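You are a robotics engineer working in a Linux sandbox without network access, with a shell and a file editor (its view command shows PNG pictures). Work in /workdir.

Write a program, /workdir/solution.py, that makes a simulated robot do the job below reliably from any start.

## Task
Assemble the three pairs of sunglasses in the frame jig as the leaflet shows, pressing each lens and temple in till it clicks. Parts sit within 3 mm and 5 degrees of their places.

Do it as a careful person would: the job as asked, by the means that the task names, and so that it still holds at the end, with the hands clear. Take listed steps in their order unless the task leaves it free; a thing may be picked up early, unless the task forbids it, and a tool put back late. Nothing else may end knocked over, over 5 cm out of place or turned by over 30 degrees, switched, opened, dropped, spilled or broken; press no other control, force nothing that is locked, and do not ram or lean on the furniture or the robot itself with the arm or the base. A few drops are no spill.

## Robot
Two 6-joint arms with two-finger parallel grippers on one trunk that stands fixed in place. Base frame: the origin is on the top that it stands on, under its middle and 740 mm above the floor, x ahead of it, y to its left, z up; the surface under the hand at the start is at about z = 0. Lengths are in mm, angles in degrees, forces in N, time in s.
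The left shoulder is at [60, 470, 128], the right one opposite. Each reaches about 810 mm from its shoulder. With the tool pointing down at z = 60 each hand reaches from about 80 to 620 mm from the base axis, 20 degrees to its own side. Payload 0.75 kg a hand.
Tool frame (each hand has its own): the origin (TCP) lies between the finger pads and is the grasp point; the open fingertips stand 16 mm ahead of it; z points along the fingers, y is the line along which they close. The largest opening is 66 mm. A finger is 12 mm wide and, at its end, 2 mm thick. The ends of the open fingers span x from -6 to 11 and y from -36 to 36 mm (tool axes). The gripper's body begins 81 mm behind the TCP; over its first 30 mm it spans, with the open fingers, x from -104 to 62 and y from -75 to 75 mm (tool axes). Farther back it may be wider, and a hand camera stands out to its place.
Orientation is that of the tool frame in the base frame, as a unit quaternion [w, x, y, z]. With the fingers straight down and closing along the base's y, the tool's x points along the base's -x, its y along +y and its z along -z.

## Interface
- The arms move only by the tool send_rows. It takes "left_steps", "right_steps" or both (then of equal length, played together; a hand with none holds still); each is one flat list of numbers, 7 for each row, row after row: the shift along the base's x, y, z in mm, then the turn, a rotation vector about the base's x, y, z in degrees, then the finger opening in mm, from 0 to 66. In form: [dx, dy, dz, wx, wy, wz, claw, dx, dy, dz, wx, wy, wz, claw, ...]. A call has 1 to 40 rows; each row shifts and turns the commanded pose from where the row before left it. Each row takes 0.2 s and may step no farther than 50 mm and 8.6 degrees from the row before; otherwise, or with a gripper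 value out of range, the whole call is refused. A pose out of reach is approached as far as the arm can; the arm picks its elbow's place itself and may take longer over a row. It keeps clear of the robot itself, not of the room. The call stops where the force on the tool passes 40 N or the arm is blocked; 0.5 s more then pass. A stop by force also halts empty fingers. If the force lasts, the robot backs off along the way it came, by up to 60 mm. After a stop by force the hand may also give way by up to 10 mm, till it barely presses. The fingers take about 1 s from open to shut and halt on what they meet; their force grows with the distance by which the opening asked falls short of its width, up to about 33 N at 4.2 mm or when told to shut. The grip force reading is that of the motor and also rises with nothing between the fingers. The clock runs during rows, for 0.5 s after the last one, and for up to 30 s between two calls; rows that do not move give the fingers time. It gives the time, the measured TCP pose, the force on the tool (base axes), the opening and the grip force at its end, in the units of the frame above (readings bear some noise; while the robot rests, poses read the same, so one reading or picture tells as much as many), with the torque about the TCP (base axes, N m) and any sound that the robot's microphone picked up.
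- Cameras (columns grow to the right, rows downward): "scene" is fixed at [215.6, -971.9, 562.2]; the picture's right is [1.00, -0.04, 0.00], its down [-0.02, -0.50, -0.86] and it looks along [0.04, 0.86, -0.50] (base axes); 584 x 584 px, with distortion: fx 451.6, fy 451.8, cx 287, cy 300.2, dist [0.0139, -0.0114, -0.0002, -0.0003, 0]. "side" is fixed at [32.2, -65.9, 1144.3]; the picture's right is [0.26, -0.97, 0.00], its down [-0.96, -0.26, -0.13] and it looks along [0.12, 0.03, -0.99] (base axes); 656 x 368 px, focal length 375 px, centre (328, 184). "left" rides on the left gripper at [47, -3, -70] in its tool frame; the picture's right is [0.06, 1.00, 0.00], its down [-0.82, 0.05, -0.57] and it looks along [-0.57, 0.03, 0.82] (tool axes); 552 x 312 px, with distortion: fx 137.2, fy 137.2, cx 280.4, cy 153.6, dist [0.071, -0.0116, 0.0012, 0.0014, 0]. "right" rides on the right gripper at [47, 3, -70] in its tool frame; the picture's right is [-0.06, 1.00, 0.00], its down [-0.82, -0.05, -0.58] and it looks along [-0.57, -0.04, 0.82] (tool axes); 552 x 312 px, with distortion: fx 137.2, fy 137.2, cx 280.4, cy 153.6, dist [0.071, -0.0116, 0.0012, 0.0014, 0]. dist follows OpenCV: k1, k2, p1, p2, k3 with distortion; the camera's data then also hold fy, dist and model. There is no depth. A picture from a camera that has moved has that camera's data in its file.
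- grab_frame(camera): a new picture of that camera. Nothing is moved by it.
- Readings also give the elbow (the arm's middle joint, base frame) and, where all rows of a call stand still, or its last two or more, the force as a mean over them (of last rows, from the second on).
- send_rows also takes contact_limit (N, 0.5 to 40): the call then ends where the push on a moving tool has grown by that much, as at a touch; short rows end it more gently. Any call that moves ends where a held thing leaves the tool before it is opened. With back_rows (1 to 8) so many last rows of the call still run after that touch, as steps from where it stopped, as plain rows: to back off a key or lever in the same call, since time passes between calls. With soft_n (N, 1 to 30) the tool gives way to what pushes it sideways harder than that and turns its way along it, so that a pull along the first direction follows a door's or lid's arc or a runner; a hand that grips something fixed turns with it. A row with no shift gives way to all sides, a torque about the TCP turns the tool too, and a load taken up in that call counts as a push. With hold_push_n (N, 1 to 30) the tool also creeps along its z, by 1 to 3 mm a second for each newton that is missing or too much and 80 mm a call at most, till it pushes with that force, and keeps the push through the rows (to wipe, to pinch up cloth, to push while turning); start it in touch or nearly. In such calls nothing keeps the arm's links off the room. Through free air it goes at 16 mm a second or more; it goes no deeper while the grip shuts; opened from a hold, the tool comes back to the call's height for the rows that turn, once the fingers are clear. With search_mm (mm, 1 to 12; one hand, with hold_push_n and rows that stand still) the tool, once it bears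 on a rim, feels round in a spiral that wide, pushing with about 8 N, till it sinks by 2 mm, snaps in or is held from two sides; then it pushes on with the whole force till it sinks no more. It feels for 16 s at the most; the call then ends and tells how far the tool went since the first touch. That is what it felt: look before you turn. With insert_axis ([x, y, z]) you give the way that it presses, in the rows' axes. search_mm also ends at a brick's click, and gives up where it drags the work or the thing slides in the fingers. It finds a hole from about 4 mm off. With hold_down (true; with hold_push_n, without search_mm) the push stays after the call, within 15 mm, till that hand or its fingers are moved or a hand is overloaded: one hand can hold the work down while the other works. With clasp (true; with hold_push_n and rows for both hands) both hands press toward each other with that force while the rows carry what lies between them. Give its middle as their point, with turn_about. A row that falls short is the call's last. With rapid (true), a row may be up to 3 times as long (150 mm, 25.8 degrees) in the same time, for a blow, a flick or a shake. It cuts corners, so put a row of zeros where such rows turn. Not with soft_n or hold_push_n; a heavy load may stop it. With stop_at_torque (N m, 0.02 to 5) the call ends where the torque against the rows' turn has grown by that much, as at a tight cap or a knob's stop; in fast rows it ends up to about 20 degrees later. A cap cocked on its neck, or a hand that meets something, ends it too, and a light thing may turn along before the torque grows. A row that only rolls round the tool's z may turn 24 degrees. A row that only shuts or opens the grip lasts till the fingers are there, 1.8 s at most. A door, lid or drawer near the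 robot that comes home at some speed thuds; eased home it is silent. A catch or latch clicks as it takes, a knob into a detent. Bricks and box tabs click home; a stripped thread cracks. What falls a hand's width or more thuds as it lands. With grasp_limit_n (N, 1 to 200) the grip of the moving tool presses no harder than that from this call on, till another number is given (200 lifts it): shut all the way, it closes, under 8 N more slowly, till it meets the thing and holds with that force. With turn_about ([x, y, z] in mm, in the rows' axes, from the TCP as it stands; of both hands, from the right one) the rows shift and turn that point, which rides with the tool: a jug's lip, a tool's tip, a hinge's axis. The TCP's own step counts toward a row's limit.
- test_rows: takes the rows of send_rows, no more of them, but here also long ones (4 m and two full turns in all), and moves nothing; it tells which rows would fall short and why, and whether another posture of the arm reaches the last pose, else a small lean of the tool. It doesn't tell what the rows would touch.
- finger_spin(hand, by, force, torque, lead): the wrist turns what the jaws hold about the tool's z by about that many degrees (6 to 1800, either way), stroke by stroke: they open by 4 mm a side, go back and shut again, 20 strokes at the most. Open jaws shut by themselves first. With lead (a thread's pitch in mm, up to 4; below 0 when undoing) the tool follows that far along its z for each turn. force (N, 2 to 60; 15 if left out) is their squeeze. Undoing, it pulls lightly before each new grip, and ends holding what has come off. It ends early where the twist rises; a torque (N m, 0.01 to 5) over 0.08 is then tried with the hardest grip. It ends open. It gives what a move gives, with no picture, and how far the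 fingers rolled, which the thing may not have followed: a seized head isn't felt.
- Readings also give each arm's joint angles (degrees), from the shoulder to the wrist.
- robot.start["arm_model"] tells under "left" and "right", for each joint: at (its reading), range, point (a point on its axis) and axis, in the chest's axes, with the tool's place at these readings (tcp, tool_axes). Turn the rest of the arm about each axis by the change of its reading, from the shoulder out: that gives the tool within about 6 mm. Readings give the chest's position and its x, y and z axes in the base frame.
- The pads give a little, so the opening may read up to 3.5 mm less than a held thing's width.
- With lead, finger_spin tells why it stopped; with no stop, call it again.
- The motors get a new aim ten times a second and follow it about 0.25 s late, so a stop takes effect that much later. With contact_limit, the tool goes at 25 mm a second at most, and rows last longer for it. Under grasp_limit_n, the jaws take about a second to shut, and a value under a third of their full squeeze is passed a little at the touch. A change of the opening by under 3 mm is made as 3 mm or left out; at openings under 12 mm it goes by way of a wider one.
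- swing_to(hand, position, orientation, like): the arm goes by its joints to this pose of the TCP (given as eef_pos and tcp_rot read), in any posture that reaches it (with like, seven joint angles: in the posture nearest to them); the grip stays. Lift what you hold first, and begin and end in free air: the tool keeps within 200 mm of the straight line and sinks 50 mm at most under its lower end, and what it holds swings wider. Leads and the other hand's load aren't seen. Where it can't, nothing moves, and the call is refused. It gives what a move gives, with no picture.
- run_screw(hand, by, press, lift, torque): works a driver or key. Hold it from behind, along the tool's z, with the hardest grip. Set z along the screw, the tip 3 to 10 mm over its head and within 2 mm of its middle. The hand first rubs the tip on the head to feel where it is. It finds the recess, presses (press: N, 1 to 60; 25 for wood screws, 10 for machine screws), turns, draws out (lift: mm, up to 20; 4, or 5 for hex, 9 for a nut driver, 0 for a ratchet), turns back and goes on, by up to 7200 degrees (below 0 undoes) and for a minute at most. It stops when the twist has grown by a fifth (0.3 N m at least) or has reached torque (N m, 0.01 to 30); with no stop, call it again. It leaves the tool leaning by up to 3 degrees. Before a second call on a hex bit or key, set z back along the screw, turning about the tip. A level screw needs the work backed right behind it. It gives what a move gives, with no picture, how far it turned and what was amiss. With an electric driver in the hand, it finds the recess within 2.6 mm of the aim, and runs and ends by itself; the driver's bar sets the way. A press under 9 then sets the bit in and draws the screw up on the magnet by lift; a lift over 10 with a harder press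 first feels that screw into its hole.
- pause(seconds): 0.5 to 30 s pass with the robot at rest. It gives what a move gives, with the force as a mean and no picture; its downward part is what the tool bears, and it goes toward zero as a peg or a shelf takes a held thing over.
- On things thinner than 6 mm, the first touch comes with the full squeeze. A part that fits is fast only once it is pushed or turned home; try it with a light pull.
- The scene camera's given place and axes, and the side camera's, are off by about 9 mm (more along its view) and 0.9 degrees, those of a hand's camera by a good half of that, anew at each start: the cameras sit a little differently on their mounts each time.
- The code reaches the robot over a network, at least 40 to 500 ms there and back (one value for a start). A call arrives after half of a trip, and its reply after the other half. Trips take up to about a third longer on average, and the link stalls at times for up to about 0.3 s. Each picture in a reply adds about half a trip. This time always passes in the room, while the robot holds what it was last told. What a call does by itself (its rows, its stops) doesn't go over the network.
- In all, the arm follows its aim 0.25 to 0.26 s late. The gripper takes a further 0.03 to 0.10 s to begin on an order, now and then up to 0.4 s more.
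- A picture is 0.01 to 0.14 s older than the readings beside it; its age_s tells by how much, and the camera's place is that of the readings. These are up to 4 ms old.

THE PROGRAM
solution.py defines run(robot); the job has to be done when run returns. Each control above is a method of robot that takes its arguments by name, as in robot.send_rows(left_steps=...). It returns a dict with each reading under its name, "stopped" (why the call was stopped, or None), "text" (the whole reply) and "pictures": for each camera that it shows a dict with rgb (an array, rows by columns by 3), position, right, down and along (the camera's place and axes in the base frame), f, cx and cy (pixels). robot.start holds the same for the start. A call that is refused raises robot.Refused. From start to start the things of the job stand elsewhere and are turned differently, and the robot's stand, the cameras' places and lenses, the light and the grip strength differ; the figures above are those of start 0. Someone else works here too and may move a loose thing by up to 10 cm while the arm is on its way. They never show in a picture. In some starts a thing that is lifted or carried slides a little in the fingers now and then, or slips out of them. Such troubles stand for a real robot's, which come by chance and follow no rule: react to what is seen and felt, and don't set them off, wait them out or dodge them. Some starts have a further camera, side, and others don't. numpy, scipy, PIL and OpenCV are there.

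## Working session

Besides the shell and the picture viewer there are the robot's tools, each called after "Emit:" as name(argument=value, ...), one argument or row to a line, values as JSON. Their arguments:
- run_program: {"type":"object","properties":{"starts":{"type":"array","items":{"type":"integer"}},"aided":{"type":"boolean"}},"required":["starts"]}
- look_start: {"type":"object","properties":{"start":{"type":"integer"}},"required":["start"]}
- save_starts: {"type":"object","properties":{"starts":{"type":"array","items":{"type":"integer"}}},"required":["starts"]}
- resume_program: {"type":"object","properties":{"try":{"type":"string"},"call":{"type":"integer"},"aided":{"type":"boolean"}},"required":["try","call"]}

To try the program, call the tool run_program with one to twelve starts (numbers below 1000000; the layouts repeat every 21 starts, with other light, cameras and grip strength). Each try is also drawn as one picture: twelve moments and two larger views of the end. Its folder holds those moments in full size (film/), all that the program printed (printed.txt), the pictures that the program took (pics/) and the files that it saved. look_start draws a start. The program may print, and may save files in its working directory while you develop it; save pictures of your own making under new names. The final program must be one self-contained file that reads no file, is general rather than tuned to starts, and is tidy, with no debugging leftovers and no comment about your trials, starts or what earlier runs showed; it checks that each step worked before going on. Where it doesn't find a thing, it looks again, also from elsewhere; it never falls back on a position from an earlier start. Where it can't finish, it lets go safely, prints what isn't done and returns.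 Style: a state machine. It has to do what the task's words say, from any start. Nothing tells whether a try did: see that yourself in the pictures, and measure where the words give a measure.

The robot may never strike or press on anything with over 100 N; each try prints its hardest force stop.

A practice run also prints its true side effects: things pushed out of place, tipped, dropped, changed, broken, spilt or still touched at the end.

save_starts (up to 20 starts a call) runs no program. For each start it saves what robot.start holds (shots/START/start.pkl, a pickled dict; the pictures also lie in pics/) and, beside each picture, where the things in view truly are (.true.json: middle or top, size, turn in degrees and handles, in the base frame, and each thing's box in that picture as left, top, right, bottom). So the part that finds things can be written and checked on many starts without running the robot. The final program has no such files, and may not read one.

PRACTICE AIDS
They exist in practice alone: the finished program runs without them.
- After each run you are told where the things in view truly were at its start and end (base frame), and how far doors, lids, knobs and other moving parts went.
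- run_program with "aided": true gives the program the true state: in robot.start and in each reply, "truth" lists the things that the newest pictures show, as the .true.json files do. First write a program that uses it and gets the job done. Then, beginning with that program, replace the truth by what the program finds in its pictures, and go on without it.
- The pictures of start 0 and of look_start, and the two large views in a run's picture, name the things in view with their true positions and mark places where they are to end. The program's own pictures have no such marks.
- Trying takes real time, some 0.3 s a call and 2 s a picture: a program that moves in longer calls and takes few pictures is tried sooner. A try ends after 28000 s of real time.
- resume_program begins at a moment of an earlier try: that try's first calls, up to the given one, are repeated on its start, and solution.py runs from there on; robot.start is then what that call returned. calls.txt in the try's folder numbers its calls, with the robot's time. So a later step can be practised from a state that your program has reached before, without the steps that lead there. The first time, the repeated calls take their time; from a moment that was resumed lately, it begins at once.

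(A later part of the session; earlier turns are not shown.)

```bash
cd /workdir && cat src/j_job.py
```

```text
# ---------------------------------------------------------------- the job, as a state machine

PLACES = ([("front", colour, 0) for colour in STATIONS]
          + [(kind, colour, side) for kind in ("lens", "temple") for side in (1, -1) for colour in STATIONS])
FRAME_REDNESS = {"red": 1.7, "brown": 0.98, "black": 0.57}
REDNESS = {"front": FRAME_REDNESS, "temple": FRAME_REDNESS, "lens": {"red": 0.52, "brown": 1.15, "black": 0.1}}
SQUEEZE = {"front": 200, "lens": 12, "temple": 200}
MOST_TRIES, MOST_SETBACKS = 12, 45
PLUG_AIMS = [(-0.1, -0.4), (-0.1, -0.4), (-0.3, -0.8), (0.2, -0.7), (-0.5, -0.4), (0, 0), (-0.4, -1.1), (0.4, -0.2)]


def name(place):
    kind, colour, side = place
    return f"the {colour} pair's {['', 'left ', 'right '][side]}{kind}"


def station(colour):
    return shift(STATIONS[colour], 0, JIG_TOP)


def identify(parts, places):
    """Gives the places of one kind to the parts whose colour and hand suit them best."""
    misfit = np.array([[abs(part.redness - REDNESS[kind][colour]) for kind, colour, _ in places] for part in parts])
    merit = np.array([[side * part.leftness + part.quality for *_, side in places] for part in parts])
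    owners = {}
    for row, column in zip(*linear_sum_assignment(np.reshape(5 * misfit - merit, (len(parts), len(places))))):
        part, (_, colour, side) = parts[row], places[column]
        if misfit[row, column] < 0.4:
            owners[places[column]], part.colour = part, colour
            if side == -part.side:
                part.pose = twin(part).pose
                part.set_side(side)
    return owners


class Job:
    """Each state is a method that does one step, checks it, and returns the next state."""

    def __init__(self, robot):
        self.robot, self.room = robot, Room([Arm(robot, "left"), Arm(robot, "right")])
        self.filled, self.tries = {}, dict.fromkeys(PLACES, 0)
        self.uncalibrated, self.searches, self.setbacks = list(self.room.arms), 0, []
        self.place = self.part = self.move = None

    def run(self, state):
        while state != self.finish:
            print(state.__name__.upper(), 't', self.robot.t, 'cpu', time.process_time())  # dev
            try:
                state = state()
            except Exception as trouble:
                print('SETBACK', trouble, traceback.format_exc().split('\n')[-6:-4] if isinstance(trouble, Setback) else traceback.format_exc())  # dev
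                self.setbacks.append(trouble)
                state = self.recover if len(self.setbacks) < MOST_SETBACKS + 5 else self.finish
        self.finish()

    # ------------------------------------------------------------ getting to know the workplace

    def prepare(self):
        """Raises both hands and calibrates each arm on the jig."""
        room = self.room
        for arm in room.arms:
            arm.anchor()
            if arm.pose[2, 3] < 200:
                arm.travel([arm.reach(raised(arm.pose, 200 - arm.pose[2, 3]))])
        while self.uncalibrated:
            arm = self.uncalibrated[0]
            room.park(arm.other)
            calibrate(room, arm)
            self.uncalibrated.pop(0)
            if self.uncalibrated:
                arm.other.mount = arm.mount
        return self.search

    def search(self):
        """Looks over the whole workplace, each time from other directions, for the parts that are still missing."""
        room, shots = self.room, []
        self.searches += 1
        for arm in room.arms[::-1]:
            room.park(arm.other)
            shots += survey(room, arm, (70, 0, 35, -35)[self.searches % 4])
        print('survey', [shot.n for shot in shots])  # dev
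        room.fixtures.update(find_fixtures(shots))
        shots = screened(shots, room.fixtures)
        if not room.parts and "tray" in room.fixtures:
            room.parts = [Part("lens", room.fixtures["tray"][0] @ shift(x, y, POST_TOP), int(np.sign(y))) for x, y, _ in POSTS]
            for lens in room.parts:
                lens.leftness = lens.side
        if self.place is not None and self.place[0] == "lens":
            self.gather(Part("lens", None, self.place[2], self.place[1]), 1, shots)
        for kind, count in (("front", 3), ("temple", 6), ("temple", 6)):
            self.gather(Part(kind), count - sum(part.kind == kind and part.colour != "none" for part in room.parts), shots)
        return self.choose

    def gather(self, shape, count, shots):
        """Takes note of so many more parts of a shape, as far as the pictures show them."""
        room = self.room
        if count > 0:
            found = spot(shape, without(shots, room.hiding(shape) if shape.kind == "lens" else room.parts), room.relief())
            print('   spotted', shape.kind, [(round(part.quality, 2), *part.middle.round().tolist()) for part in found[:count + 1]])  # dev
            room.parts += [part for part in found if part.quality > LIKELY[shape.kind] and overlap(part, room.parts) < 0.8][:count]

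    def inspect(self):
        """Looks at a part from close by and from several sides; looks around if it is not where it was."""
        room, part = self.room, self.part
        part.looks += 1
        arm = room.arms[0 if part.middle[1] > (20 if part.kind == "front" else 120) else 1]
        room.park(arm.other)
        arm.claw = OPEN
        astray = part.kind == "lens" and abs(part.leftness) < 0.5
        shots = close_ups(room, arm, part.points, *{"front": (130, 3), "lens": (125, 2 + 2 * astray), "temple": (115, 4)}[part.kind])
        others, floor, before = room.hiding(part), room.relief(), part.middle
        shots, part.quality = without(screened(shots, room.fixtures), others), 0
        if shots:
            examine(part, shots, floor)
            print('   inspect', part, [shot.n for shot in shots], part.quality, part.middle, 'moved', norm(part.middle - before))  # dev
            if part.quality < (CERTAIN if part.kind == "temple" else SURE[part.kind]):
                area, lost = [(middle - 170, middle + 170) for middle in part.middle[:2]], part.quality < SURE[part.kind]
                part.prefer([found for found in spot(part, shots, floor, area, 4)
                             if overlap(found, others) < 0.8 and (lost or overlap(found, [part]) > 0.3)])
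            if part.quality < CERTAIN and (astray or part.kind == "temple"):
                part.prefer([examine(variant, shots, floor) for variant in variants(part)])
        settled = norm(part.middle - before) < 25
        if part.quality > (SURE if part.looks < 2 else LIKELY)[part.kind] and (settled or part.looks > 2):
            part.known, part.redness = True, redness(part, shots)
            if astray or part.kind == "temple":
                part.leftness += leftness(part, shots)
            print('   known', part.redness, part.leftness, part.face)  # dev
        elif part.quality < LIKELY[part.kind] - 0.08 or part.looks > 2:
            room.parts.remove(part)
        return self.choose

    # ------------------------------------------------------------ deciding

    def goal(self, place):
        """Where a part is brought before it is pressed home, and the front that takes it."""
        kind, colour, side = place
        if kind == "front":
            return station(colour), None
        front = self.filled["front", colour, 0]
        return front.pose @ (shift(0, side * EYE_CENTRE, RIM_TOP) if kind == "lens" else shift(*SOCKET_MOUTH * [1, side, 1])), front

    def open_places(self):
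        """The places of the leaflet's current step that are still to be filled."""
        places = [place for place in PLACES if place not in self.filled and self.tries[place] < MOST_TRIES
                  and (place[0] == "front" or ("front", place[1], 0) in self.filled)]
        return [place for place in places if place[0] == places[0][0]]

    def choose(self):
        """Picks the next thing to do."""
        snapshot(self.robot, self)  # dev
        room = self.room
        self.place, self.move = None, None
        for arm in room.arms:
            arm.clicked = False
        if len(self.setbacks) >= MOST_SETBACKS:
            return self.finish
        for place in [place for place, part in self.filled.items() if not part.known]:
            self.filled.pop(place).done = False
        unknown = [part for part in room.loose if not part.known]
        if unknown:
            self.part = max(unknown, key=lambda part: (part.kind == "front", part.kind == "lens", part.quality))
            return self.inspect
        places = self.open_places()
        if not places:
            return self.finish
        kind = places[0][0]
        parts = [part for part in room.loose if part.kind == kind]
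        for part in parts:
            part.colour = "none"
        owners = identify(parts, [place for place in PLACES if place[0] == kind and place not in self.filled])
        for place, part in owners.items():
            if kind == "front" and place in places and is_seated(part.pose, station(place[1])):
                return self.fill(place, part)
        if kind == "front":
            places.sort(key=lambda place: len(lying_over(carry(station(place[1]), front_spine()),
                                                         [part for part in room.loose if part is not owners.get(place)], 13, -FAR)))
        elif kind == "temple":
            places.sort(key=lambda place: place not in owners or not owners[place].upside_down)
        self.place = min(places, key=lambda place: self.tries[place] // 4)
        if self.place not in owners:
            self.tries[self.place] += 2
            return self.search
        self.part = owners[self.place]
        return self.plan

    def plan(self):
        """Finds a grip for the chosen part; if there is none, or others are in the way, something is set aside first."""
        room, part = self.room, self.part
        goal, front = self.goal(self.place)
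        in_eye = part.kind == "lens" and not part.upside_down and norm(difference(part.pose, goal) * [1, 1, 0, 0, 0, 0.4]) < 7
        if in_eye:
            part.pose = raised(goal, -1)
        move = best_move(room, part, "turn over") if part.upside_down else best_move(room, part, "assemble", goal, front)
        move = move or best_move(room, part, "set aside")
        self.tries[self.place] += 1
        if move is None:
            part.known = False
            raise Setback(f"{name(self.place)} cannot be gripped")
        if in_eye:
            self.move = move
            return self.press
        self.move = first_move(room, move)
        print('   for', name(self.place), ':', self.move.purpose, self.move.part, self.move.part.middle, self.move.arm.side, 'cost', self.move.cost, 'open', self.move.grip.opening, self.move.grip.held[:3, 3], self.move.grip.held[:3, 2], [str(b) for b in self.move.blockers])  # dev
        return self.pick

    def fill(self, place, part):
        self.filled[place], part.done, part.known = part, True, True
        print('DONE', name(place))  # dev
        return self.choose

    # ------------------------------------------------------------ taking and laying down

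    def pick(self):
        """Looks at the part once more from right above, takes it, and lifts it."""
        room, move = self.room, self.move
        part, arm, grip = move.part, move.arm, move.grip
        room.park(arm.other)
        arm.claw = grip.opening
        room.go(arm, backed(part.pose @ grip.taking, 28))
        shots = without(screened([arm.look()], room.fixtures), room.hiding(part))
        found = fit_part(part, shots, part.pose, information(1.5, 1.5, 1, 1, 1, 1))
        print('   hover', shots[0].n, found.score, found.count, difference(found.pose, part.pose))  # dev
        if found.score < 0.5 and part.looks < 3:
            part.known = False
            raise Setback(f"a {part.kind} is no longer where it was")
        part.pose, part.known, part.looks = found.pose, False, 0
        tool = part.pose @ grip.taking
        tips, play = carry(tool, finger_skin(grip.opening)), (grip.opening - grip.width) / 6.5
        if (tips[:, 2] - room.relief()(tips)).min() < 2.5:
            arm.descend(backed(tool, 9), PADS, play)
            arm.glide(tool, 4, np.array([0, 0, -2.5]))
        else:
            arm.lower(tool, PADS, 9, play, 4)
        print('   down', carry(arm.pose, PADS) - carry(tool, PADS), (tips[:, 2] - room.relief()(tips)).min())  # dev
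        arm.shut(SQUEEZE[part.kind])
        print('   shut', arm.opening)  # dev
        edgewise = part.kind == "temple" and EMPTY < arm.opening < TEMPLE_THICKNESS
        if not edgewise and abs(arm.opening - grip.width) > (3.5 if part.kind == "lens" else 2.3):
            arm.relax()
            self.let_go(arm, max(grip.opening, arm.opening + 8))
            raise Setback(f"the fingers did not get hold of a {part.kind}")
        held = by_faces(grip.held) if edgewise else grip.held
        arm.load, arm.grip = part, held @ shift(*(inverse(tool) @ arm.pose)[:3, 3] * [1, 0, 1])
        for pose in way_up(room, arm):
            arm.glide(pose, 8)
        self.check_load(arm, False)
        if edgewise or (part.kind == "temple" and part.quality < 0.6):
            return self.set_down
        if move.purpose == "assemble":
            return {"front": self.seat, "lens": self.lay_in, "temple": self.plug_in}[part.kind]
        if move.purpose == "turn over":
            return self.hand_over if part.kind == "temple" else self.tip_over
        return self.set_down

    def check_load(self, arm, settled=True):
        if arm.opening < EMPTY:
            raise Setback(f"a {arm.load.kind} has slipped from the fingers")
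        return measure_load(self.room, arm, settled)

    @staticmethod
    def let_go(arm, opening, retreat=None):
        """Opens the fingers where they are and draws them away, upwards unless a shift of the tool is given."""
        if arm.load is not None:
            arm.load.pose, arm.load = arm.pose @ inverse(arm.grip), None
        arm.set_claw(opening, 4)
        arm.glide(backed(arm.pose, 28) if retreat is None else arm.pose @ retreat, 8)

    def set_down(self):
        """Lays the held part on a bare place of the mat."""
        room = self.room
        arm = next(arm for arm in room.arms if arm.load is not None)
        part, pose = arm.load, free_place(room, arm, resting(arm.load, arm.grip))
        print('   place', pose[:3, 3], heading(pose[:3, 2]))  # dev
        room.go(arm, raised(pose @ arm.grip, 30))
        self.check_load(arm)
        arm.glide(raised(pose @ arm.grip, 8))
        arm.glide(pose @ arm.grip, 4, np.array([0, 0, -1.5]))
        arm.relax()
        self.let_go(arm, arm.opening + 10)
        part.pose = pose
        return self.choose

    def tip_over(self):
        """Turns a lens over by tilting it beyond upright close over the mat and letting it go."""
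        room, arm = self.room, self.move.arm
        lens, pose = arm.load, free_place(room, arm, arm.grip @ ry(TIPPED) @ inverse(arm.grip))
        room.go(arm, raised(pose @ arm.grip, 30))
        arm.glide(pose @ arm.grip)
        self.let_go(arm, arm.opening + 16)
        lens.pose, lens.leftness = fallen(lens, pose, room.relief()), 0.03 * lens.side
        return self.choose

    def hand_over(self):
        """Turns a temple over by passing it, upright, to the other hand."""
        room, giver = self.room, self.move.arm
        temple, taker = giver.load, giver.other
        pose, grip = meeting(room, giver)
        print('   meeting', pose[:3, 3], heading(pose[:3, 0]))  # dev
        room.go(giver, pose @ giver.grip)
        self.check_load(giver)
        tool, taker.claw = temple.pose @ grip, 36
        room.go(taker, tool @ shift(z=-50))
        taker.look()  # dev
        taker.glide(tool)
        taker.look()  # dev
        taker.shut(SQUEEZE["temple"])
        print('   taken', taker.opening, difference(taker.pose, tool))  # dev
        if not EMPTY < taker.opening < 9:
            self.let_go(taker, 36, shift(z=-50))
            raise Setback("the other hand did not get hold of the temple")
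        taker.load, taker.grip = temple, inverse(temple.pose) @ taker.pose
        self.let_go(giver, 26, shift(z=-45))
        room.park(giver)
        return self.set_down

    # ------------------------------------------------------------ assembling

    def seat(self):
        """Lowers a front into its station; whether it sits there is seen when it is inspected next."""
        room, arm = self.room, self.move.arm
        front, goal = arm.load, station(arm.load.colour)
        room.go(arm, raised(goal @ arm.grip, 30))
        shot, = without([self.check_load(arm)], room.parts, 2)
        jig = fit(lambda at, reach: JIG.observe(shot, at, reach), np.eye(4), information(1.5, 1.5, 1.5, 0.3, 0.3, 0.3), (2, 1, 0.7))
        print('   jig', jig.score, jig.count, difference(jig.pose, np.eye(4)))  # dev
        tool, middle = jig.pose @ goal @ arm.grip, inverse(arm.grip)[:3, 3]
        arm.lower(raised(tool, 8), middle, 6, 1.2)
        arm.glide(tool, 3, np.array([0, 0, -4.0]))
        print('   seat', difference(arm.pose @ inverse(arm.grip), jig.pose @ goal))  # dev
        arm.relax()
        self.let_go(arm, arm.opening + 10)
        front.pose = goal
        return self.choose

    def lay_in(self):
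        """Lowers a lens over its eye till the fingertips touch the rim, and lets it go."""
        room, arm = self.room, self.move.arm
        lens, (goal, front) = arm.load, self.goal(self.place)
        room.go(arm, raised(goal @ arm.grip, 30))
        goal = register(room, self.check_load(arm), front) @ goal
        tool, middle = goal @ arm.grip, inverse(arm.grip)[:3, 3]
        tool = raised(tool, goal[2, 3] - carry(tool, finger_skin(arm.opening))[:, 2].min() - 1)
        arm.lower(tool, middle, 10, 0.8)
        print('   laid', difference(arm.pose @ inverse(arm.grip), goal), carry(arm.pose, finger_skin(arm.opening))[:, 2].min() - goal[2, 3])  # dev
        arm.relax()
        arm.set_claw(arm.opening + 3.3, 4)
        self.let_go(arm, arm.opening + 5)
        lens.pose, lens.known = raised(goal, -1), True
        return self.press

    def over_lens(self, point, opening):
        """Brings the hand over a point of the lens that lies in its eye; gives the tool's pose at that point."""
        arm, lens = self.move.arm, self.move.part
        held = lens.pose @ self.move.grip.held
        tool = pinch(carry(lens.pose, point), heading(-held[:3, 0]), -np.degrees(np.arcsin(held[2, 0])), True)
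        if norm(difference(arm.pose, tool)[:3]) > 50:
            self.room.park(arm.other)
            self.room.go(arm, raised(tool, 30))
        arm.set_claw(opening, 5)
        return tool

    def press(self):
        """Presses the middle of a lens with the shut fingers till it clicks."""
        arm, lens = self.move.arm, self.move.part
        arm.look()  # dev
        tool = self.over_lens((-1, 0, LENS_THICKNESS), 0)
        for most in (24, 32):
            arm.descend(raised(tool, 6), PADS, 2.5)
            arm.glide(raised(tool, -2), 3, np.zeros(3))
            for force in arm.pressing(4, most):
                print('   F', force, carry(arm.pose, PADS) - carry(tool, PADS), arm.reply[arm.side + '_force'], arm.clicked)  # dev
                if not arm.clicked and carry(arm.pose, PADS)[2] < carry(tool, PADS)[2] - 4.5:
                    lens.known, lens.leftness = False, 0.0
                    raise Setback("a lens has missed its eye")
            if arm.clicked:
                return self.withdraw
            arm.relax()
            arm.glide(raised(arm.pose, 30), 8)
            arm.look()  # dev
        return self.withdraw if arm.clicked else self.take_out

    def take_out(self):
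        """Takes a lens that will not click, because it lies askew, off the rim again."""
        arm, lens = self.move.arm, self.move.part
        tool = self.over_lens((-1.2, -3 * lens.side, 1), LENS_WIDTH + 8)
        lens.known, lens.leftness = False, 0.0
        arm.descend(raised(tool, 9), PADS, 1.2)
        print('   sunk', arm.sink(PADS, carry(tool, PADS) - [0, 0, 1]))  # dev
        arm.look()  # dev
        arm.shut(SQUEEZE["lens"] / 2)
        arm.look()  # dev
        print('   shut', arm.opening)  # dev
        if abs(arm.opening - LENS_WIDTH) > 4:
            self.let_go(arm, max(arm.opening + 8, LENS_WIDTH + 8))
            raise Setback("a lens does not click")
        arm.load, arm.grip = lens, inverse(raised(lens.pose, 1)) @ arm.pose
        arm.glide(raised(arm.pose, 30), 8)
        self.check_load(arm, False)
        return self.set_down

    def plug_in(self):
        """Steers a temple's plug into its socket under both cameras' eyes and pushes it till it clicks."""
        room, arm = self.room, self.move.arm
        temple, (socket, front) = arm.load, self.goal(self.place)
        room.go(arm, raised(socket @ arm.grip, 30))
        self.check_load(arm)
        arm.other.claw = OPEN
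        mouth, watch = socket, watch_point(room, arm.other, socket)
        if watch is not None:
            room.go(arm.other, watch)
        for aside in PLUG_AIMS:
            tip = inverse(arm.grip)[:3, 3]
            arm.descend(raised(mouth @ arm.grip, 12), tip)
            arm.sink(tip, mouth[:3, 3] + [0, 0, 7])
            mouth = measure_plug(room, arm, front, watch is not None) @ socket
            print('   leftness', temple.leftness)  # dev
            if watch is not None and temple.leftness * temple.side < 0:
                raise Setback("the temple belongs to the other side")
            if self.find_socket(arm, mouth, mouth[:3, 3] + [*aside, 0]) and self.push_home(arm, mouth):
                return self.withdraw
            arm.glide(raised(arm.pose, 9), 3)
            arm.glide(raised(mouth @ arm.grip, 28))
            self.check_load(arm)
        raise Setback("the temple did not click")

    @staticmethod
    def find_socket(arm, mouth, aim):
        """Brings the plug to an aim in the socket's mouth and starts it in; tells whether it got there."""
        tip, miss = inverse(arm.grip)[:3, 3], difference(mouth, arm.load.pose)
        print('   over', miss)  # dev
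        if norm(miss[:2]) > 2.5 or norm(miss[3:5]) > 2.5 or abs(miss[5]) > 4:
            return False
        miss = arm.sink(tip, aim + [0, 0, 1.2])
        print('   mouth', miss)  # dev
        if norm(miss[:2]) > 0.8:
            return False
        for _ in range(3):
            miss = aim - carry(arm.pose, tip)
            if miss[2] < 2:
                arm.inch(tip, np.r_[miss[:2] * (miss[2] < -0.3), -1.5], (1, 1, 0.6), False)
                print('   in', carry(arm.pose, tip) - mouth[:3, 3])  # dev
        return True

    @staticmethod
    def push_home(arm, mouth):
        """Pushes lightly till the plug has sunk in, and only then hard; tells whether it clicked."""
        def is_in():
            return 2 < mouth[2, 3] - (arm.pose @ inverse(arm.grip))[2, 3] < PLUG_LENGTH + 2.5

        for _ in range(3):
            for force in arm.pressing(3):
                print('   F', force, difference(arm.pose @ inverse(arm.grip), mouth), arm.reply[arm.side + '_force'], arm.opening, arm.clicked)  # dev
                if force >= 6 and not is_in():
                    break
            if arm.clicked:
                break
            arm.relax()
            if not is_in():
                break
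        return arm.clicked

    def withdraw(self):
        """Takes the hand off a lens or a temple that has clicked."""
        arm, part, (goal, front) = self.move.arm, self.move.part, self.goal(self.place)
        arm.relax()
        if part.kind == "temple":
            self.let_go(arm, 20, shift(z=-40))
            part.pose = raised(goal, -PLUG_LENGTH)
        else:
            arm.glide(raised(arm.pose, 30), 8)
            part.pose = raised(goal, LENS_SEAT - RIM_TOP)
            front.model = Model(front.model.pieces + [carry(inverse(front.pose) @ part.pose, part.model.pieces[0])])
        return self.fill(self.place, part)

    # ------------------------------------------------------------ setbacks and the end

    def recover(self):
        """Gets clear, notes what has been dropped, and lays down what is still held."""
        if self.uncalibrated:
            return self.prepare
        if self.move is not None and self.move.arm.clicked and self.move.purpose == "assemble" and self.move.part.kind != "front":
            return self.withdraw
        room = self.room
        for arm in room.arms:
            arm.set_claw(arm.claw)
            if arm.load is not None and arm.opening < EMPTY:
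                part, arm.load = arm.load, None
                part.pose, part.leftness = fallen(part, arm.pose @ inverse(arm.grip), room.relief()), np.clip(part.leftness, -0.04, 0.04)
            if room.gauge(arm)(arm.body(arm.q)).min() < 10:
                arm.glide(raised(arm.pose, 20), 8)
        holders = [arm for arm in room.arms if arm.load is not None]
        if holders:
            room.park(holders[0].other)
            return self.set_down
        return self.choose if self.searches else self.search

    def finish(self):
        """Lets go of what could not be laid down, takes the hands away, and tells what is not done."""
        for arm in self.room.arms:
            try:
                if arm.load is not None:
                    below = self.room.gauge(arm)(arm.body(arm.q)).min()
                    while below > 3:
                        arm.glide(raised(arm.pose, -below))
                        below = self.room.gauge(arm)(arm.body(arm.q)).min()
                    self.let_go(arm, arm.opening + 10)
                self.room.park(arm)
            except Exception as trouble:
                print(f"The {arm.side} hand could not be taken away: {trouble}.")
        missing = [name(place) for place in PLACES if place not in self.filled]
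        print("Not done: " + ", ".join(missing) + "." if missing else "All three pairs are assembled.")
        if self.setbacks:
            print("Setbacks on the way: " + "; ".join(map(str, self.setbacks)) + ".")


def is_seated(pose, goal):
    miss = difference(pose, goal)
    print('   seated?', miss) if norm(miss[:2]) < 10 else None  # dev
    return norm(miss[:2]) < 2.5 and miss[2] < 1.8 and norm(miss[3:]) < 2.5


def fallen(part, pose, floor):
    """A guess at where a part lies that has fallen from a pose."""
    middle = carry(pose, part.spine).mean(0)
    rest = rz(heading(pose[:3, 2])) @ lying(part.side, WORKING_FACE) if part.kind == "temple" else rz(heading(pose[:3, 0]))
    return shift(*middle[:2], floor(middle)) @ rest


def run(robot):
    job = Job(robot)
    job.run(job.prepare)
```

```bash
cd /workdir && cat src/i_planning.py && cat src/f_room.py
```

```text
# ---------------------------------------------------------------- planning how to take a part and where to put it

PADS = np.array([PAD_MIDDLE, 0, FINGERTIP])
TIPPED = -110.0
EASE = np.array([14, 14, 22, 14, 14, 14])


def pinch(point, yaw, tilt, shallow=False):
    """Tool pose with the fingertips' lowest corners level with a point, and beside it the pads or, if shallow, those corners."""
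    corner = shift(np.clip(tilt / 7, -4.2, 4.2) * shallow, 0, 5 * abs(np.sin(np.radians(tilt))))
    return shift(*point) @ rz(yaw) @ corner @ DOWN @ ry(-tilt) @ shift(*-PADS)


def temple_grip(side, face, height, slant, depth=1.8):
    """Tool pose in a temple's frame: across its width from one face, pointing by the slant towards its plug."""
    below, point, above = [[np.interp(height + step, TEMPLE[:, 2], TEMPLE[:, k]) for k in range(3)] for step in (-4, 0, 4)]
    bend = heading(np.subtract(above, below)[::-2])
    return shift(*np.multiply(point, (1, -side, 1))) @ ry(bend) @ rz(-90 * face) @ ry(-90) @ pinch((0, 0, -depth), 0, -slant)


class Grip:
    """A way to take a part. Both tool poses are in the part's frame: as the part is taken, and as it is then held."""

    def __init__(self, held, width, spare, cost, taking=None):
        self.held, self.width, self.opening, self.cost = held, width, width + spare, cost
        self.taking = held if taking is None else taking


def rolled(pose, held, lean):
    """A grip on a lying temple with the fingers level, or leaning; the temple rolls into line as they shut."""
    tool = pose @ held
    axis, pads = unit(np.cross(tool[:3, 1], pose[:3, 1])), carry(tool, PADS)
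    roll = lean - np.degrees(np.arctan(tool[2, 1] / np.cross(axis, tool[:3, 1])[2]))
    return inverse(pose) @ nudged(shift(*pads), np.r_[0, 0, 0, roll * axis]) @ shift(*-pads) @ tool


def by_faces(held):
    """The grip on a temple that stood on its edge, hook down, instead of lying flat."""
    pads = carry(held, PADS)
    return shift(*pads) @ rz(90 * np.sign(held[1, 2])) @ shift(*-pads) @ held


def resting(part, grip):
    """The pose in which a held part is laid down; a temple held by its faces is left to topple."""
    if part.kind != "temple":
        return np.eye(4)
    if abs(grip[0, 2]) > abs(grip[1, 2]):
        return lying(part.side, WORKING_FACE) @ rz(-50) @ ry(13)
    return lying(part.side, -np.sign(grip[1, 2]))


def lens_pinch(side, angle):
    """Middle, direction, width and cost of a grip across a lens."""
    outline = carry(rz(-angle), lens_pieces(side)[0])
    across = outline[np.abs(outline[:, 1]) < 6, 0]
    return carry(rz(angle), ((across.min() + across.max()) / 2, 0, -0.5)), angle, np.ptp(across), 2 * (angle != 0) + (angle % 90 != 0)


def grips(part, purpose):
    """Ways to take a part for a purpose, the better ones first."""
    found = []
    if part.kind == "temple":
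        choices = [(35, 29, 42), (30, 23, 36), (0,)] if purpose != "set aside" else [(55, 75, 35, 95, 20, 115, 132), (0, 22, -22, 42, -42), (0, 11, -11, 20, -20)]
        for (i, height), (j, slant), (_, lean) in itertools.product(*map(enumerate, choices)):
            held = temple_grip(part.side, part.face, height, slant)
            width, cost = 2 * np.interp(height, *TEMPLE[:, 2:4].T) - 1.3, 0.4 * (i + j) + abs(lean) / 4
            found += [Grip(held, width, spare, cost + 1.5 * (spare < 12), rolled(part.pose, held, lean)) for spare in (16, 9)]
    else:
        pinches = [lens_pinch(part.side, angle) for angle in ((0,) if purpose == "assemble" else (0, 90, 25, -25, 55, -55))]
        if part.kind == "front":
            walls = [(point + [0, EYE_CENTRE], heading(way)) for point, way in zip(eye_ring(3.3), eye_ring(1) - eye_ring(0))]
            pinches = [((-0.4, eye * EYE_CENTRE, 0), 0, 46.0, 0) for eye in (1, -1)]
            pinches += [((x, eye * y, 0), eye * normal, 6.0, 3) for (x, y), normal in walls[:28:2] if 22 < y < 52 for eye in (1, -1)]
        tilts = (-34, -28) if purpose == "turn over" else (0, 12, -12, 24, -24, 34, -34)
        for (point, normal, width, cost), yaw, tilt, spare in itertools.product(pinches, (90, -90), tilts, (12, 7)):
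            found.append(Grip(pinch(point, normal + yaw, tilt, part.kind == "lens"), width, spare,
                              cost + abs(tilt) / 15 + 0.3 * (tilt < 0) + 1.5 * (spare < 12)))
    return sorted(found, key=lambda grip: grip.cost)


def backed(tool, distance):
    """The tool drawn up by a distance, keeping the middle between its fingers."""
    across = tool[:3, 1]
    return shift(*distance * unit([0, 0, 1] - across[2] * across)) @ tool


def access(arm, tool, grip, gauge, loose=()):
    """How the hand fares on its way down to a pose: a cost, infinite if it cannot get there, and loose parts in its way."""
    poses = [backed(tool, distance) for distance in (2.5, 12, 30)]
    joints = [arm.joints(pose) for pose in [tool, *poses]]
    if any(q is None for q in joints):
        return np.inf, []
    tips = np.concatenate([carry(pose, finger_skin(grip.opening)) for pose in poses]
                          + [carry(poses[0], finger_skin(opening)) for opening in ((grip.opening + grip.width) / 2, grip.width)])
    bulk = np.concatenate([arm.bulk(q) for q in joints[1::2]])
    clearance = min(gauge(tips).min(), gauge(bulk).min() - 9)
    if clearance < 0.3:
        return np.inf, []
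    gaps = [min(cKDTree(tips - [0, 0, 2]).query(part.points)[0].min() - PART_RADIUS, cKDTree(bulk).query(part.points)[0].min() - 14)
            if norm(part.middle - tool[:3, 3]) < 220 else FAR for part in loose]
    strained = np.maximum(EASE - np.minimum(joints - JOINT_LOW, JOINT_HIGH - joints).min(0), 0).sum() / 7
    cost = strained + 1.5 * max(2.4 - clearance, 0) + sum(max(3 - gap, 0) + 6 * (gap < 0.7) for gap in gaps)
    return cost, [part for part, gap in zip(loose, gaps) if gap < 0.7]


def lying_over(points, parts, reach, rise):
    """The parts that come within reach of some points as seen from above, and there lie higher by more than a rise."""
    gaps = [part.points[:, None] - points for part in parts]
    return [part for part, gap in zip(parts, gaps) if np.any(norm(gap[..., :2]) < reach)
            and np.median(gap[..., 2][norm(gap[..., :2]) < reach]) > rise]


class Move:
    """A way to take a part: by which arm and grip, what for, and which parts have to go first."""

    def __init__(self, part, arm, grip, purpose, blockers):
        self.part, self.arm, self.grip, self.purpose, self.blockers = part, arm, grip, purpose, blockers


def best_move(room, part, purpose, goal=None, host=None):
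    """The cheapest way to take a part in order to "assemble" it at a goal, to "turn over" or to "set aside"; or None."""
    others, best, least = [other for other in room.loose if other is not part], None, np.inf
    weighing = lying_over(part.points, others, 6, 1.2)
    if goal is not None:
        weighing += lying_over(carry(goal, part.spine), others, 13, -FAR)
    ground = min(carry(part.pose, np.concatenate(part.model.pieces))[:, 2].min(), 0) - 1.5
    arms = room.arms[1:] if part.kind == "temple" and purpose == "assemble" else room.arms
    gauges = [room.gauge(arm, [*room.loose, arm.other, host], ground) for arm in arms]
    for grip, (arm, gauge) in itertools.product(grips(part, purpose), zip(arms, gauges)):
        cost, blockers = grip.cost, weighing
        for tool in [part.pose @ grip.taking] + ([] if goal is None else [goal @ grip.held]):
            if cost < least:
                more, beside = access(arm, tool, grip, gauge, others)
                cost, blockers = cost + more, blockers + beside
        if cost < least:
            best, least = Move(part, arm, grip, purpose, blockers), cost
            best.cost = cost  # dev
    return best


def first_move(room, move):
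    """The move itself if nothing is in its way, or else one that sets aside what is."""
    waiting = [move.part]
    while True:
        clearing = (best_move(room, part, "set aside") for part in move.blockers if part not in waiting)
        before = next(filter(None, clearing), None)
        if before is None:
            return move
        move = before
        waiting.append(move.part)


def way_up(room, arm):
    """Poses by which a load comes free: straight up, or if something overhangs it, up a little and then out."""
    gauge, start = room.gauge(arm, [*room.loose, arm.other], -FAR), arm.pose
    for length, height, angle in itertools.product((0, 30, 60), (30, 20, 10), range(0, 360, 30)):
        slide = shift(*length * rz(angle)[:3, 0])
        poses = [raised(start, height), slide @ raised(start, height), slide @ raised(start, 45)]
        joints = [arm.joints(pose) for pose in [poses[0], *between(*poses[:2], 4), poses[2]]]
        gaps = [0 if q is None else gauge(arm.body(q)).min() for q in joints]
        if min(gaps) > 2 and gaps[-1] > (12 if length else 6):
            return poses if length else [raised(start, 30)]
    return [raised(start, 30)]


def free_place(room, arm, rest):
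    """A bare place on the mat where the arm can lay its load in some pose, and where it can be taken for the assembly."""
    part, right = copy.copy(arm.load), room.arms[1]
    taker, own = arm if part.kind == "front" else right, Grip(arm.grip, arm.opening, 10, 0)
    lowest = min(carry(rest, np.r_[np.concatenate(part.model.pieces), carry(arm.grip, finger_skin(own.opening))])[:, 2].min(),
                 carry(rest @ arm.grip, HAND_SKIN)[:, 2].min() - 10)
    beside, gauges = room.gauge(arm, [arm.other], -FAR), {each: room.gauge(each, [each.other]) for each in room.arms}
    places = []
    for x, y, yaw in itertools.product(range(-240, 150, 20), range(-500, 400, 25), range(0, 360, 30)):
        pose = shift(x, y, -lowest) @ rz(yaw) @ rest
        points = carry(pose, part.spine[::3])
        room_around = beside(points).min() if (points[:, 1] > WORKPLACE[1][0] + 15).all() else 0
        if room_around > 12:
            places.append((norm(np.array([x + 150, y - 150 * taker.sign])) / 100 - min(room_around, 28) / 4, pose))
    best = np.inf, None
    for cost, pose in sorted(places, key=lambda place: place[0]):
        if cost > best[0]:
            break
        part.pose = pose
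        cost += access(arm, pose @ arm.grip, own, gauges[arm])[0]
        if part.kind == "temple" and cost < best[0]:
            grip = grips(part, "assemble")[0]
            cost += access(taker, pose @ grip.taking, grip, gauges[taker])[0]
        if cost < best[0]:
            best = cost, pose
    if best[1] is None:
        raise Setback("there is no room to lay a part down")
    return best[1]


def meeting(room, giver):
    """Where the other arm can take over an upright temple from its other face: the temple's pose and that grip."""
    temple, taker, options = giver.load, giver.other, []
    grip = temple_grip(temple.side, np.sign(giver.grip[1, 2]), carry(giver.grip, PADS)[2] + 42, 30, 5)
    gauges = [room.gauge(arm, [arm.other]) for arm in (giver, taker)]
    for x, y, z, yaw in itertools.product(range(-200, 1, 50), (-60, 0, 60), range(50, 260, 50), range(0, 360, 20)):
        pose = shift(x, y, z) @ rz(yaw)
        joints = [giver.joints(pose @ giver.grip), taker.joints(pose @ grip), taker.joints(pose @ grip @ shift(z=-50))]
        if all(q is not None for q in joints):
            ease = min(np.minimum(q - JOINT_LOW, JOINT_HIGH - q).min() for q in joints)
            options.append((min(ease, 22) - (z + x) / 25, pose, joints))
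    for _, pose, joints in sorted(options, key=lambda option: -option[0]):
        if min(gauge(arm.body(q)).min() for gauge, arm, q in zip(gauges, (giver, taker), joints)) > 25:
            return pose, grip
    raise Setback("there is no room to hand a temple over")


def watch_point(room, arm, mouth):
    """Joints with which the arm's camera sees a socket across the other camera's line of sight; None if there are none."""
    holder, point = arm.other, mouth[:3, 3] + [0, 0, 5]
    lowest = cKDTree(holder.body(holder.reach(raised(mouth @ holder.grip, -PLUG_LENGTH))))
    gauge, sight = room.gauge(arm), room.gauge(holder, [arm])
    options = itertools.product(range(115, 260, 15), (55, 45, 65, 35), range(-60, 31, 10), (0, 20, -20))
    for distance, tilt, yaw, lean in sorted(options, key=lambda o: o[0] / np.cos(np.radians(o[2])) ** 2 + abs(o[1] - 55) + abs(o[3])):
        tool = nudged(shift(*point), [0, 0, 0, *lean * arm.viewpoint(point, distance, yaw, tilt)[:3, 2]]) @ shift(*-point)
        tool = tool @ arm.viewpoint(point, distance, yaw, tilt)
        q = arm.joints(tool)
        if q is not None and sight(np.linspace(point, (tool @ arm.camera)[:3, 3], 24)[5:]).min() > 7:
            body = arm.body(q)
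            if gauge(body).min() > 14 and lowest.query(body)[0].min() > 20:
                return q
# ---------------------------------------------------------------- the parts, and keeping clear of things

class Part:
    """A front, a lens or a temple. Its colour is that of its pair; side is 1 for left and -1 for right."""

    def __init__(self, kind, pose=None, side=-1, colour=None):
        self.kind, self.pose, self.colour = kind, pose, colour
        self.known, self.done, self.looks = False, False, 0
        self.quality, self.redness, self.leftness = 0.0, 0.0, 0.0
        self.set_side(side)

    def set_side(self, side):
        self.side = side
        if self.kind == "front":
            self.model, self.spine = Model(front_pieces()), front_spine()
            self.stamp = stamp((self.spine, 1, 0))
        elif self.kind == "lens":
            self.model, self.spine = Model(lens_pieces(side), "tinted"), lens_spine(side)
            self.stamp = stamp((self.spine, 1, 0), (level(eye_ring(5) * [1, side], 1.2), -0.7, 0))
        else:
            self.model, self.spine = Model(temple_pieces(side)), temple_spine(side)
            beyond = np.array([2.5 * self.spine[-1] - 1.5 * self.spine[-2], (0, 0, -6)])
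            self.stamp = stamp((self.spine[3:], 0.93, -0.35), (self.spine[:3], 0.07, 0.25), (beyond, -0.15, 0))

    @property
    def points(self):
        return carry(self.pose, self.spine)

    @property
    def middle(self):
        return self.points.mean(0)

    @property
    def face(self):
        """Which side of a lying temple is on top."""
        return 1 if self.pose[2, 1] > 0 else -1

    @property
    def upside_down(self):
        """Whether a part has to be turned over first; a lens then looks like one of the other hand."""
        return self.face != WORKING_FACE if self.kind == "temple" else self.leftness * self.side < 0

    def prefer(self, rivals):
        """Takes on the pose of a rival that suits the pictures clearly better."""
        best = max(rivals, key=lambda rival: rival.quality, default=self)
        if best.quality > max(self.quality + 0.05, LIKELY[self.kind]):
            self.pose, self.quality = best.pose, best.quality
            self.set_side(best.side)
            print('   instead', self.quality, self.middle)  # dev

    def __str__(self):  # dev
        return f"{self.colour} {self.kind} {self.side}"  # dev


def stamp(*groups):
    """Points with a weight for each of the two cues; the points of a group share its weights."""
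    return (np.concatenate([points for points, *_ in groups]),
            np.concatenate([np.tile(weights, (len(points), 1)) / len(points) for points, *weights in groups]))


WORKING_FACE = -1
LIKELY, SURE, CERTAIN = {"front": 0.3, "lens": 0.3, "temple": 0.33}, {"front": 0.5, "lens": 0.4, "temple": 0.5}, 0.72
PART_RADIUS, ARM_RADIUS, SHOULDER_RADIUS, FAR = 3.3, 9.0, 118.0, 30.0


class Room:
    """What stands where, and ways for the arms between it."""

    def __init__(self, arms):
        self.arms, self.parts = arms, []
        arms[0].other, arms[1].other = arms[1], arms[0]
        self.fixtures = {"jig": (np.eye(4), [JIG_PLATE] + SEATS)}

    @property
    def loose(self):
        return [part for part in self.parts if not part.done]

    def hiding(self, part):
        """The parts whose pixels are left out when a part is looked at; a lens lies on a front, not under it."""
        return [other for other in self.parts if other is not part and (other.known or other.quality > SURE[other.kind])
                and (part.kind, other.kind) != ("lens", "front")]

    def relief(self):
        """A function that gives the height of the fixtures under points."""
        chart = Chart(*WORKPLACE, 2.0)
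        cells, heights = chart.points(0), np.zeros(chart.grid.shape[:2])
        for name, (pose, pieces) in self.fixtures.items():
            for piece in pieces if name != "leaflet" else []:
                heights = np.maximum(heights, covered(cells, pose, piece, 0) * piece[:, 2].max())

        def floor(points):
            index = np.clip(np.rint((points[..., :2] - chart.grid[0, 0]) / chart.cell), 0, np.subtract(heights.shape, 1))
            return heights[tuple(np.moveaxis(index.astype(int), -1, 0))]
        return floor

    def gauge(self, arm, skip=(), ground=0.0):
        """A function that gives the distance of points, up to a limit, from all but the arm and the skipped things."""
        other, shoulder = arm.other, carry(arm.mount, arm.shoulder)
        blocks = [*self.fixtures.values(), (arm.mount, TRUNK), (other.mount @ shift(*other.shoulder[:2]), PEDESTAL),
                  (arm.mount @ shift(*arm.shoulder[:2]), PEDESTAL), (np.eye(4), NEIGHBOURS)]
        blocks = [(inverse(pose), np.min(pieces, 1), np.max(pieces, 1)) for pose, pieces in blocks]
        things = [part.points for part in self.parts if part not in (*skip, arm.load, other.load)]
        trees = [(cKDTree(np.concatenate(things)), PART_RADIUS)] if things else []
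        if other not in skip:
            trees.append((cKDTree(other.body(other.q)), ARM_RADIUS))

        def distance(points):
            nearest = np.minimum(np.minimum(points[:, 2] - ground, FAR), norm(points - shoulder) - SHOULDER_RADIUS)
            for into, low, high in blocks:
                local = carry(into, points)
                near = ((local > low.min(0) - FAR) & (local < high.max(0) + FAR)).all(1)
                if near.any():
                    beyond = np.maximum(low - local[near, None], local[near, None] - high)
                    gaps = norm(np.maximum(beyond, 0)) + np.minimum(beyond.max(-1), 0)
                    nearest[near] = np.minimum(nearest[near], gaps.min(1))
            for tree, radius in trees:
                nearest = np.minimum(nearest, tree.query(points, distance_upper_bound=radius + FAR)[0] - radius)
            return nearest
        return distance

    @staticmethod
    def is_free(arm, start, goal, distance, margin):
        """Whether a move by the joints keeps the margin, or near its ends as much as these have."""
        bodies = [arm.body(q) for q in np.linspace(start, goal, 4)]
        length = 3 * norm(np.diff(bodies, axis=0)).max()
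        count, ends = int(length / margin) + 2, [distance(bodies[0]).min(), distance(bodies[-1]).min()]
        for k in sorted(range(1, count), key=lambda k: -(k & -k)):
            way = length * k / count
            needed = min(margin, ends[0] - 2 + 0.15 * way, ends[1] - 2 + 0.15 * (length - way))
            if distance(arm.body(start + (goal - start) * k / count)).min() < max(needed, 1):
                return False
        return True

    @staticmethod
    def escapes(arm, q):
        """Joints with the tool higher, drawn back, or drawn in towards the shoulder."""
        pose, up = arm.place(q), np.array([0, 0, 1.0])
        inward, back = unit((carry(arm.mount, arm.shoulder) - pose[:3, 3]) * [1, 1, 0]), -pose[:3, 2]
        moves = [height * up for height in (35, 80, 150)] + [60 * back, 130 * back, 90 * inward + 50 * up, 60 * inward + 170 * up]
        reached = [arm.joints(shift(*move) @ pose) for move in moves]
        return [each for each in reached if each is not None] + [q - [0, angle, 0, 0, 0, 0] for angle in (5, 12, 24)]

    def route(self, arm, goal, skip=()):
        """Waypoints of a free way to the goal's joints."""
        distance = self.gauge(arm, skip)
        spare = [home(arm), *self.escapes(arm, arm.q), *self.escapes(arm, goal)]
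        random = np.random.default_rng(0)
        for margin, extra in ((20, 0), (10, 0), (10, 25), (7, 60)):
            for end in (arm.q, goal) * extra:
                spare.append(np.clip(end + random.normal([0, -8, 0, 0, 0, 0], [12, 10, 15, 15, 15, 15]), JOINT_LOW, JOINT_HIGH))
            stops = np.array([arm.q, goal] + [q for q in spare if distance(arm.body(q)).min() > margin])
            costs, free = effort(stops[:, None], stops) + 8, set()
            while True:
                total, previous = dijkstra(costs, indices=1, return_predecessors=True)
                if np.isinf(total[0]):
                    break
                path = [0]
                while path[-1] != 1:
                    path.append(previous[path[-1]])
                for a, b in zip(path, path[1:]):
                    if (a, b) not in free and not self.is_free(arm, stops[a], stops[b], distance, margin):
                        costs[a, b] = costs[b, a] = 0
                        break
                    free.add((a, b))
                else:
                    return list(stops[path[1:]])
        raise Setback(f"the {arm.side} arm finds no free way")

    def go(self, arm, goal, skip=()):
        if arm.adrift:
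            arm.anchor()
        arm.travel(self.route(arm, arm.reach(goal) if goal.ndim == 2 else goal, skip))

    def park(self, arm):
        if np.abs(arm.q - home(arm)).max() > 5:
            self.go(arm, home(arm))
            arm.anchor()


def effort(start, goal):
    return np.abs(goal - start) @ [1.5, 1.5, 1, 0.5, 0.5, 0.4]


def home(arm):
    """Joints with the hand high up and out of the other arm's way."""
    return backward(arm.shoulder, shift(300, arm.sign * 420, 250) @ DOWN)
```

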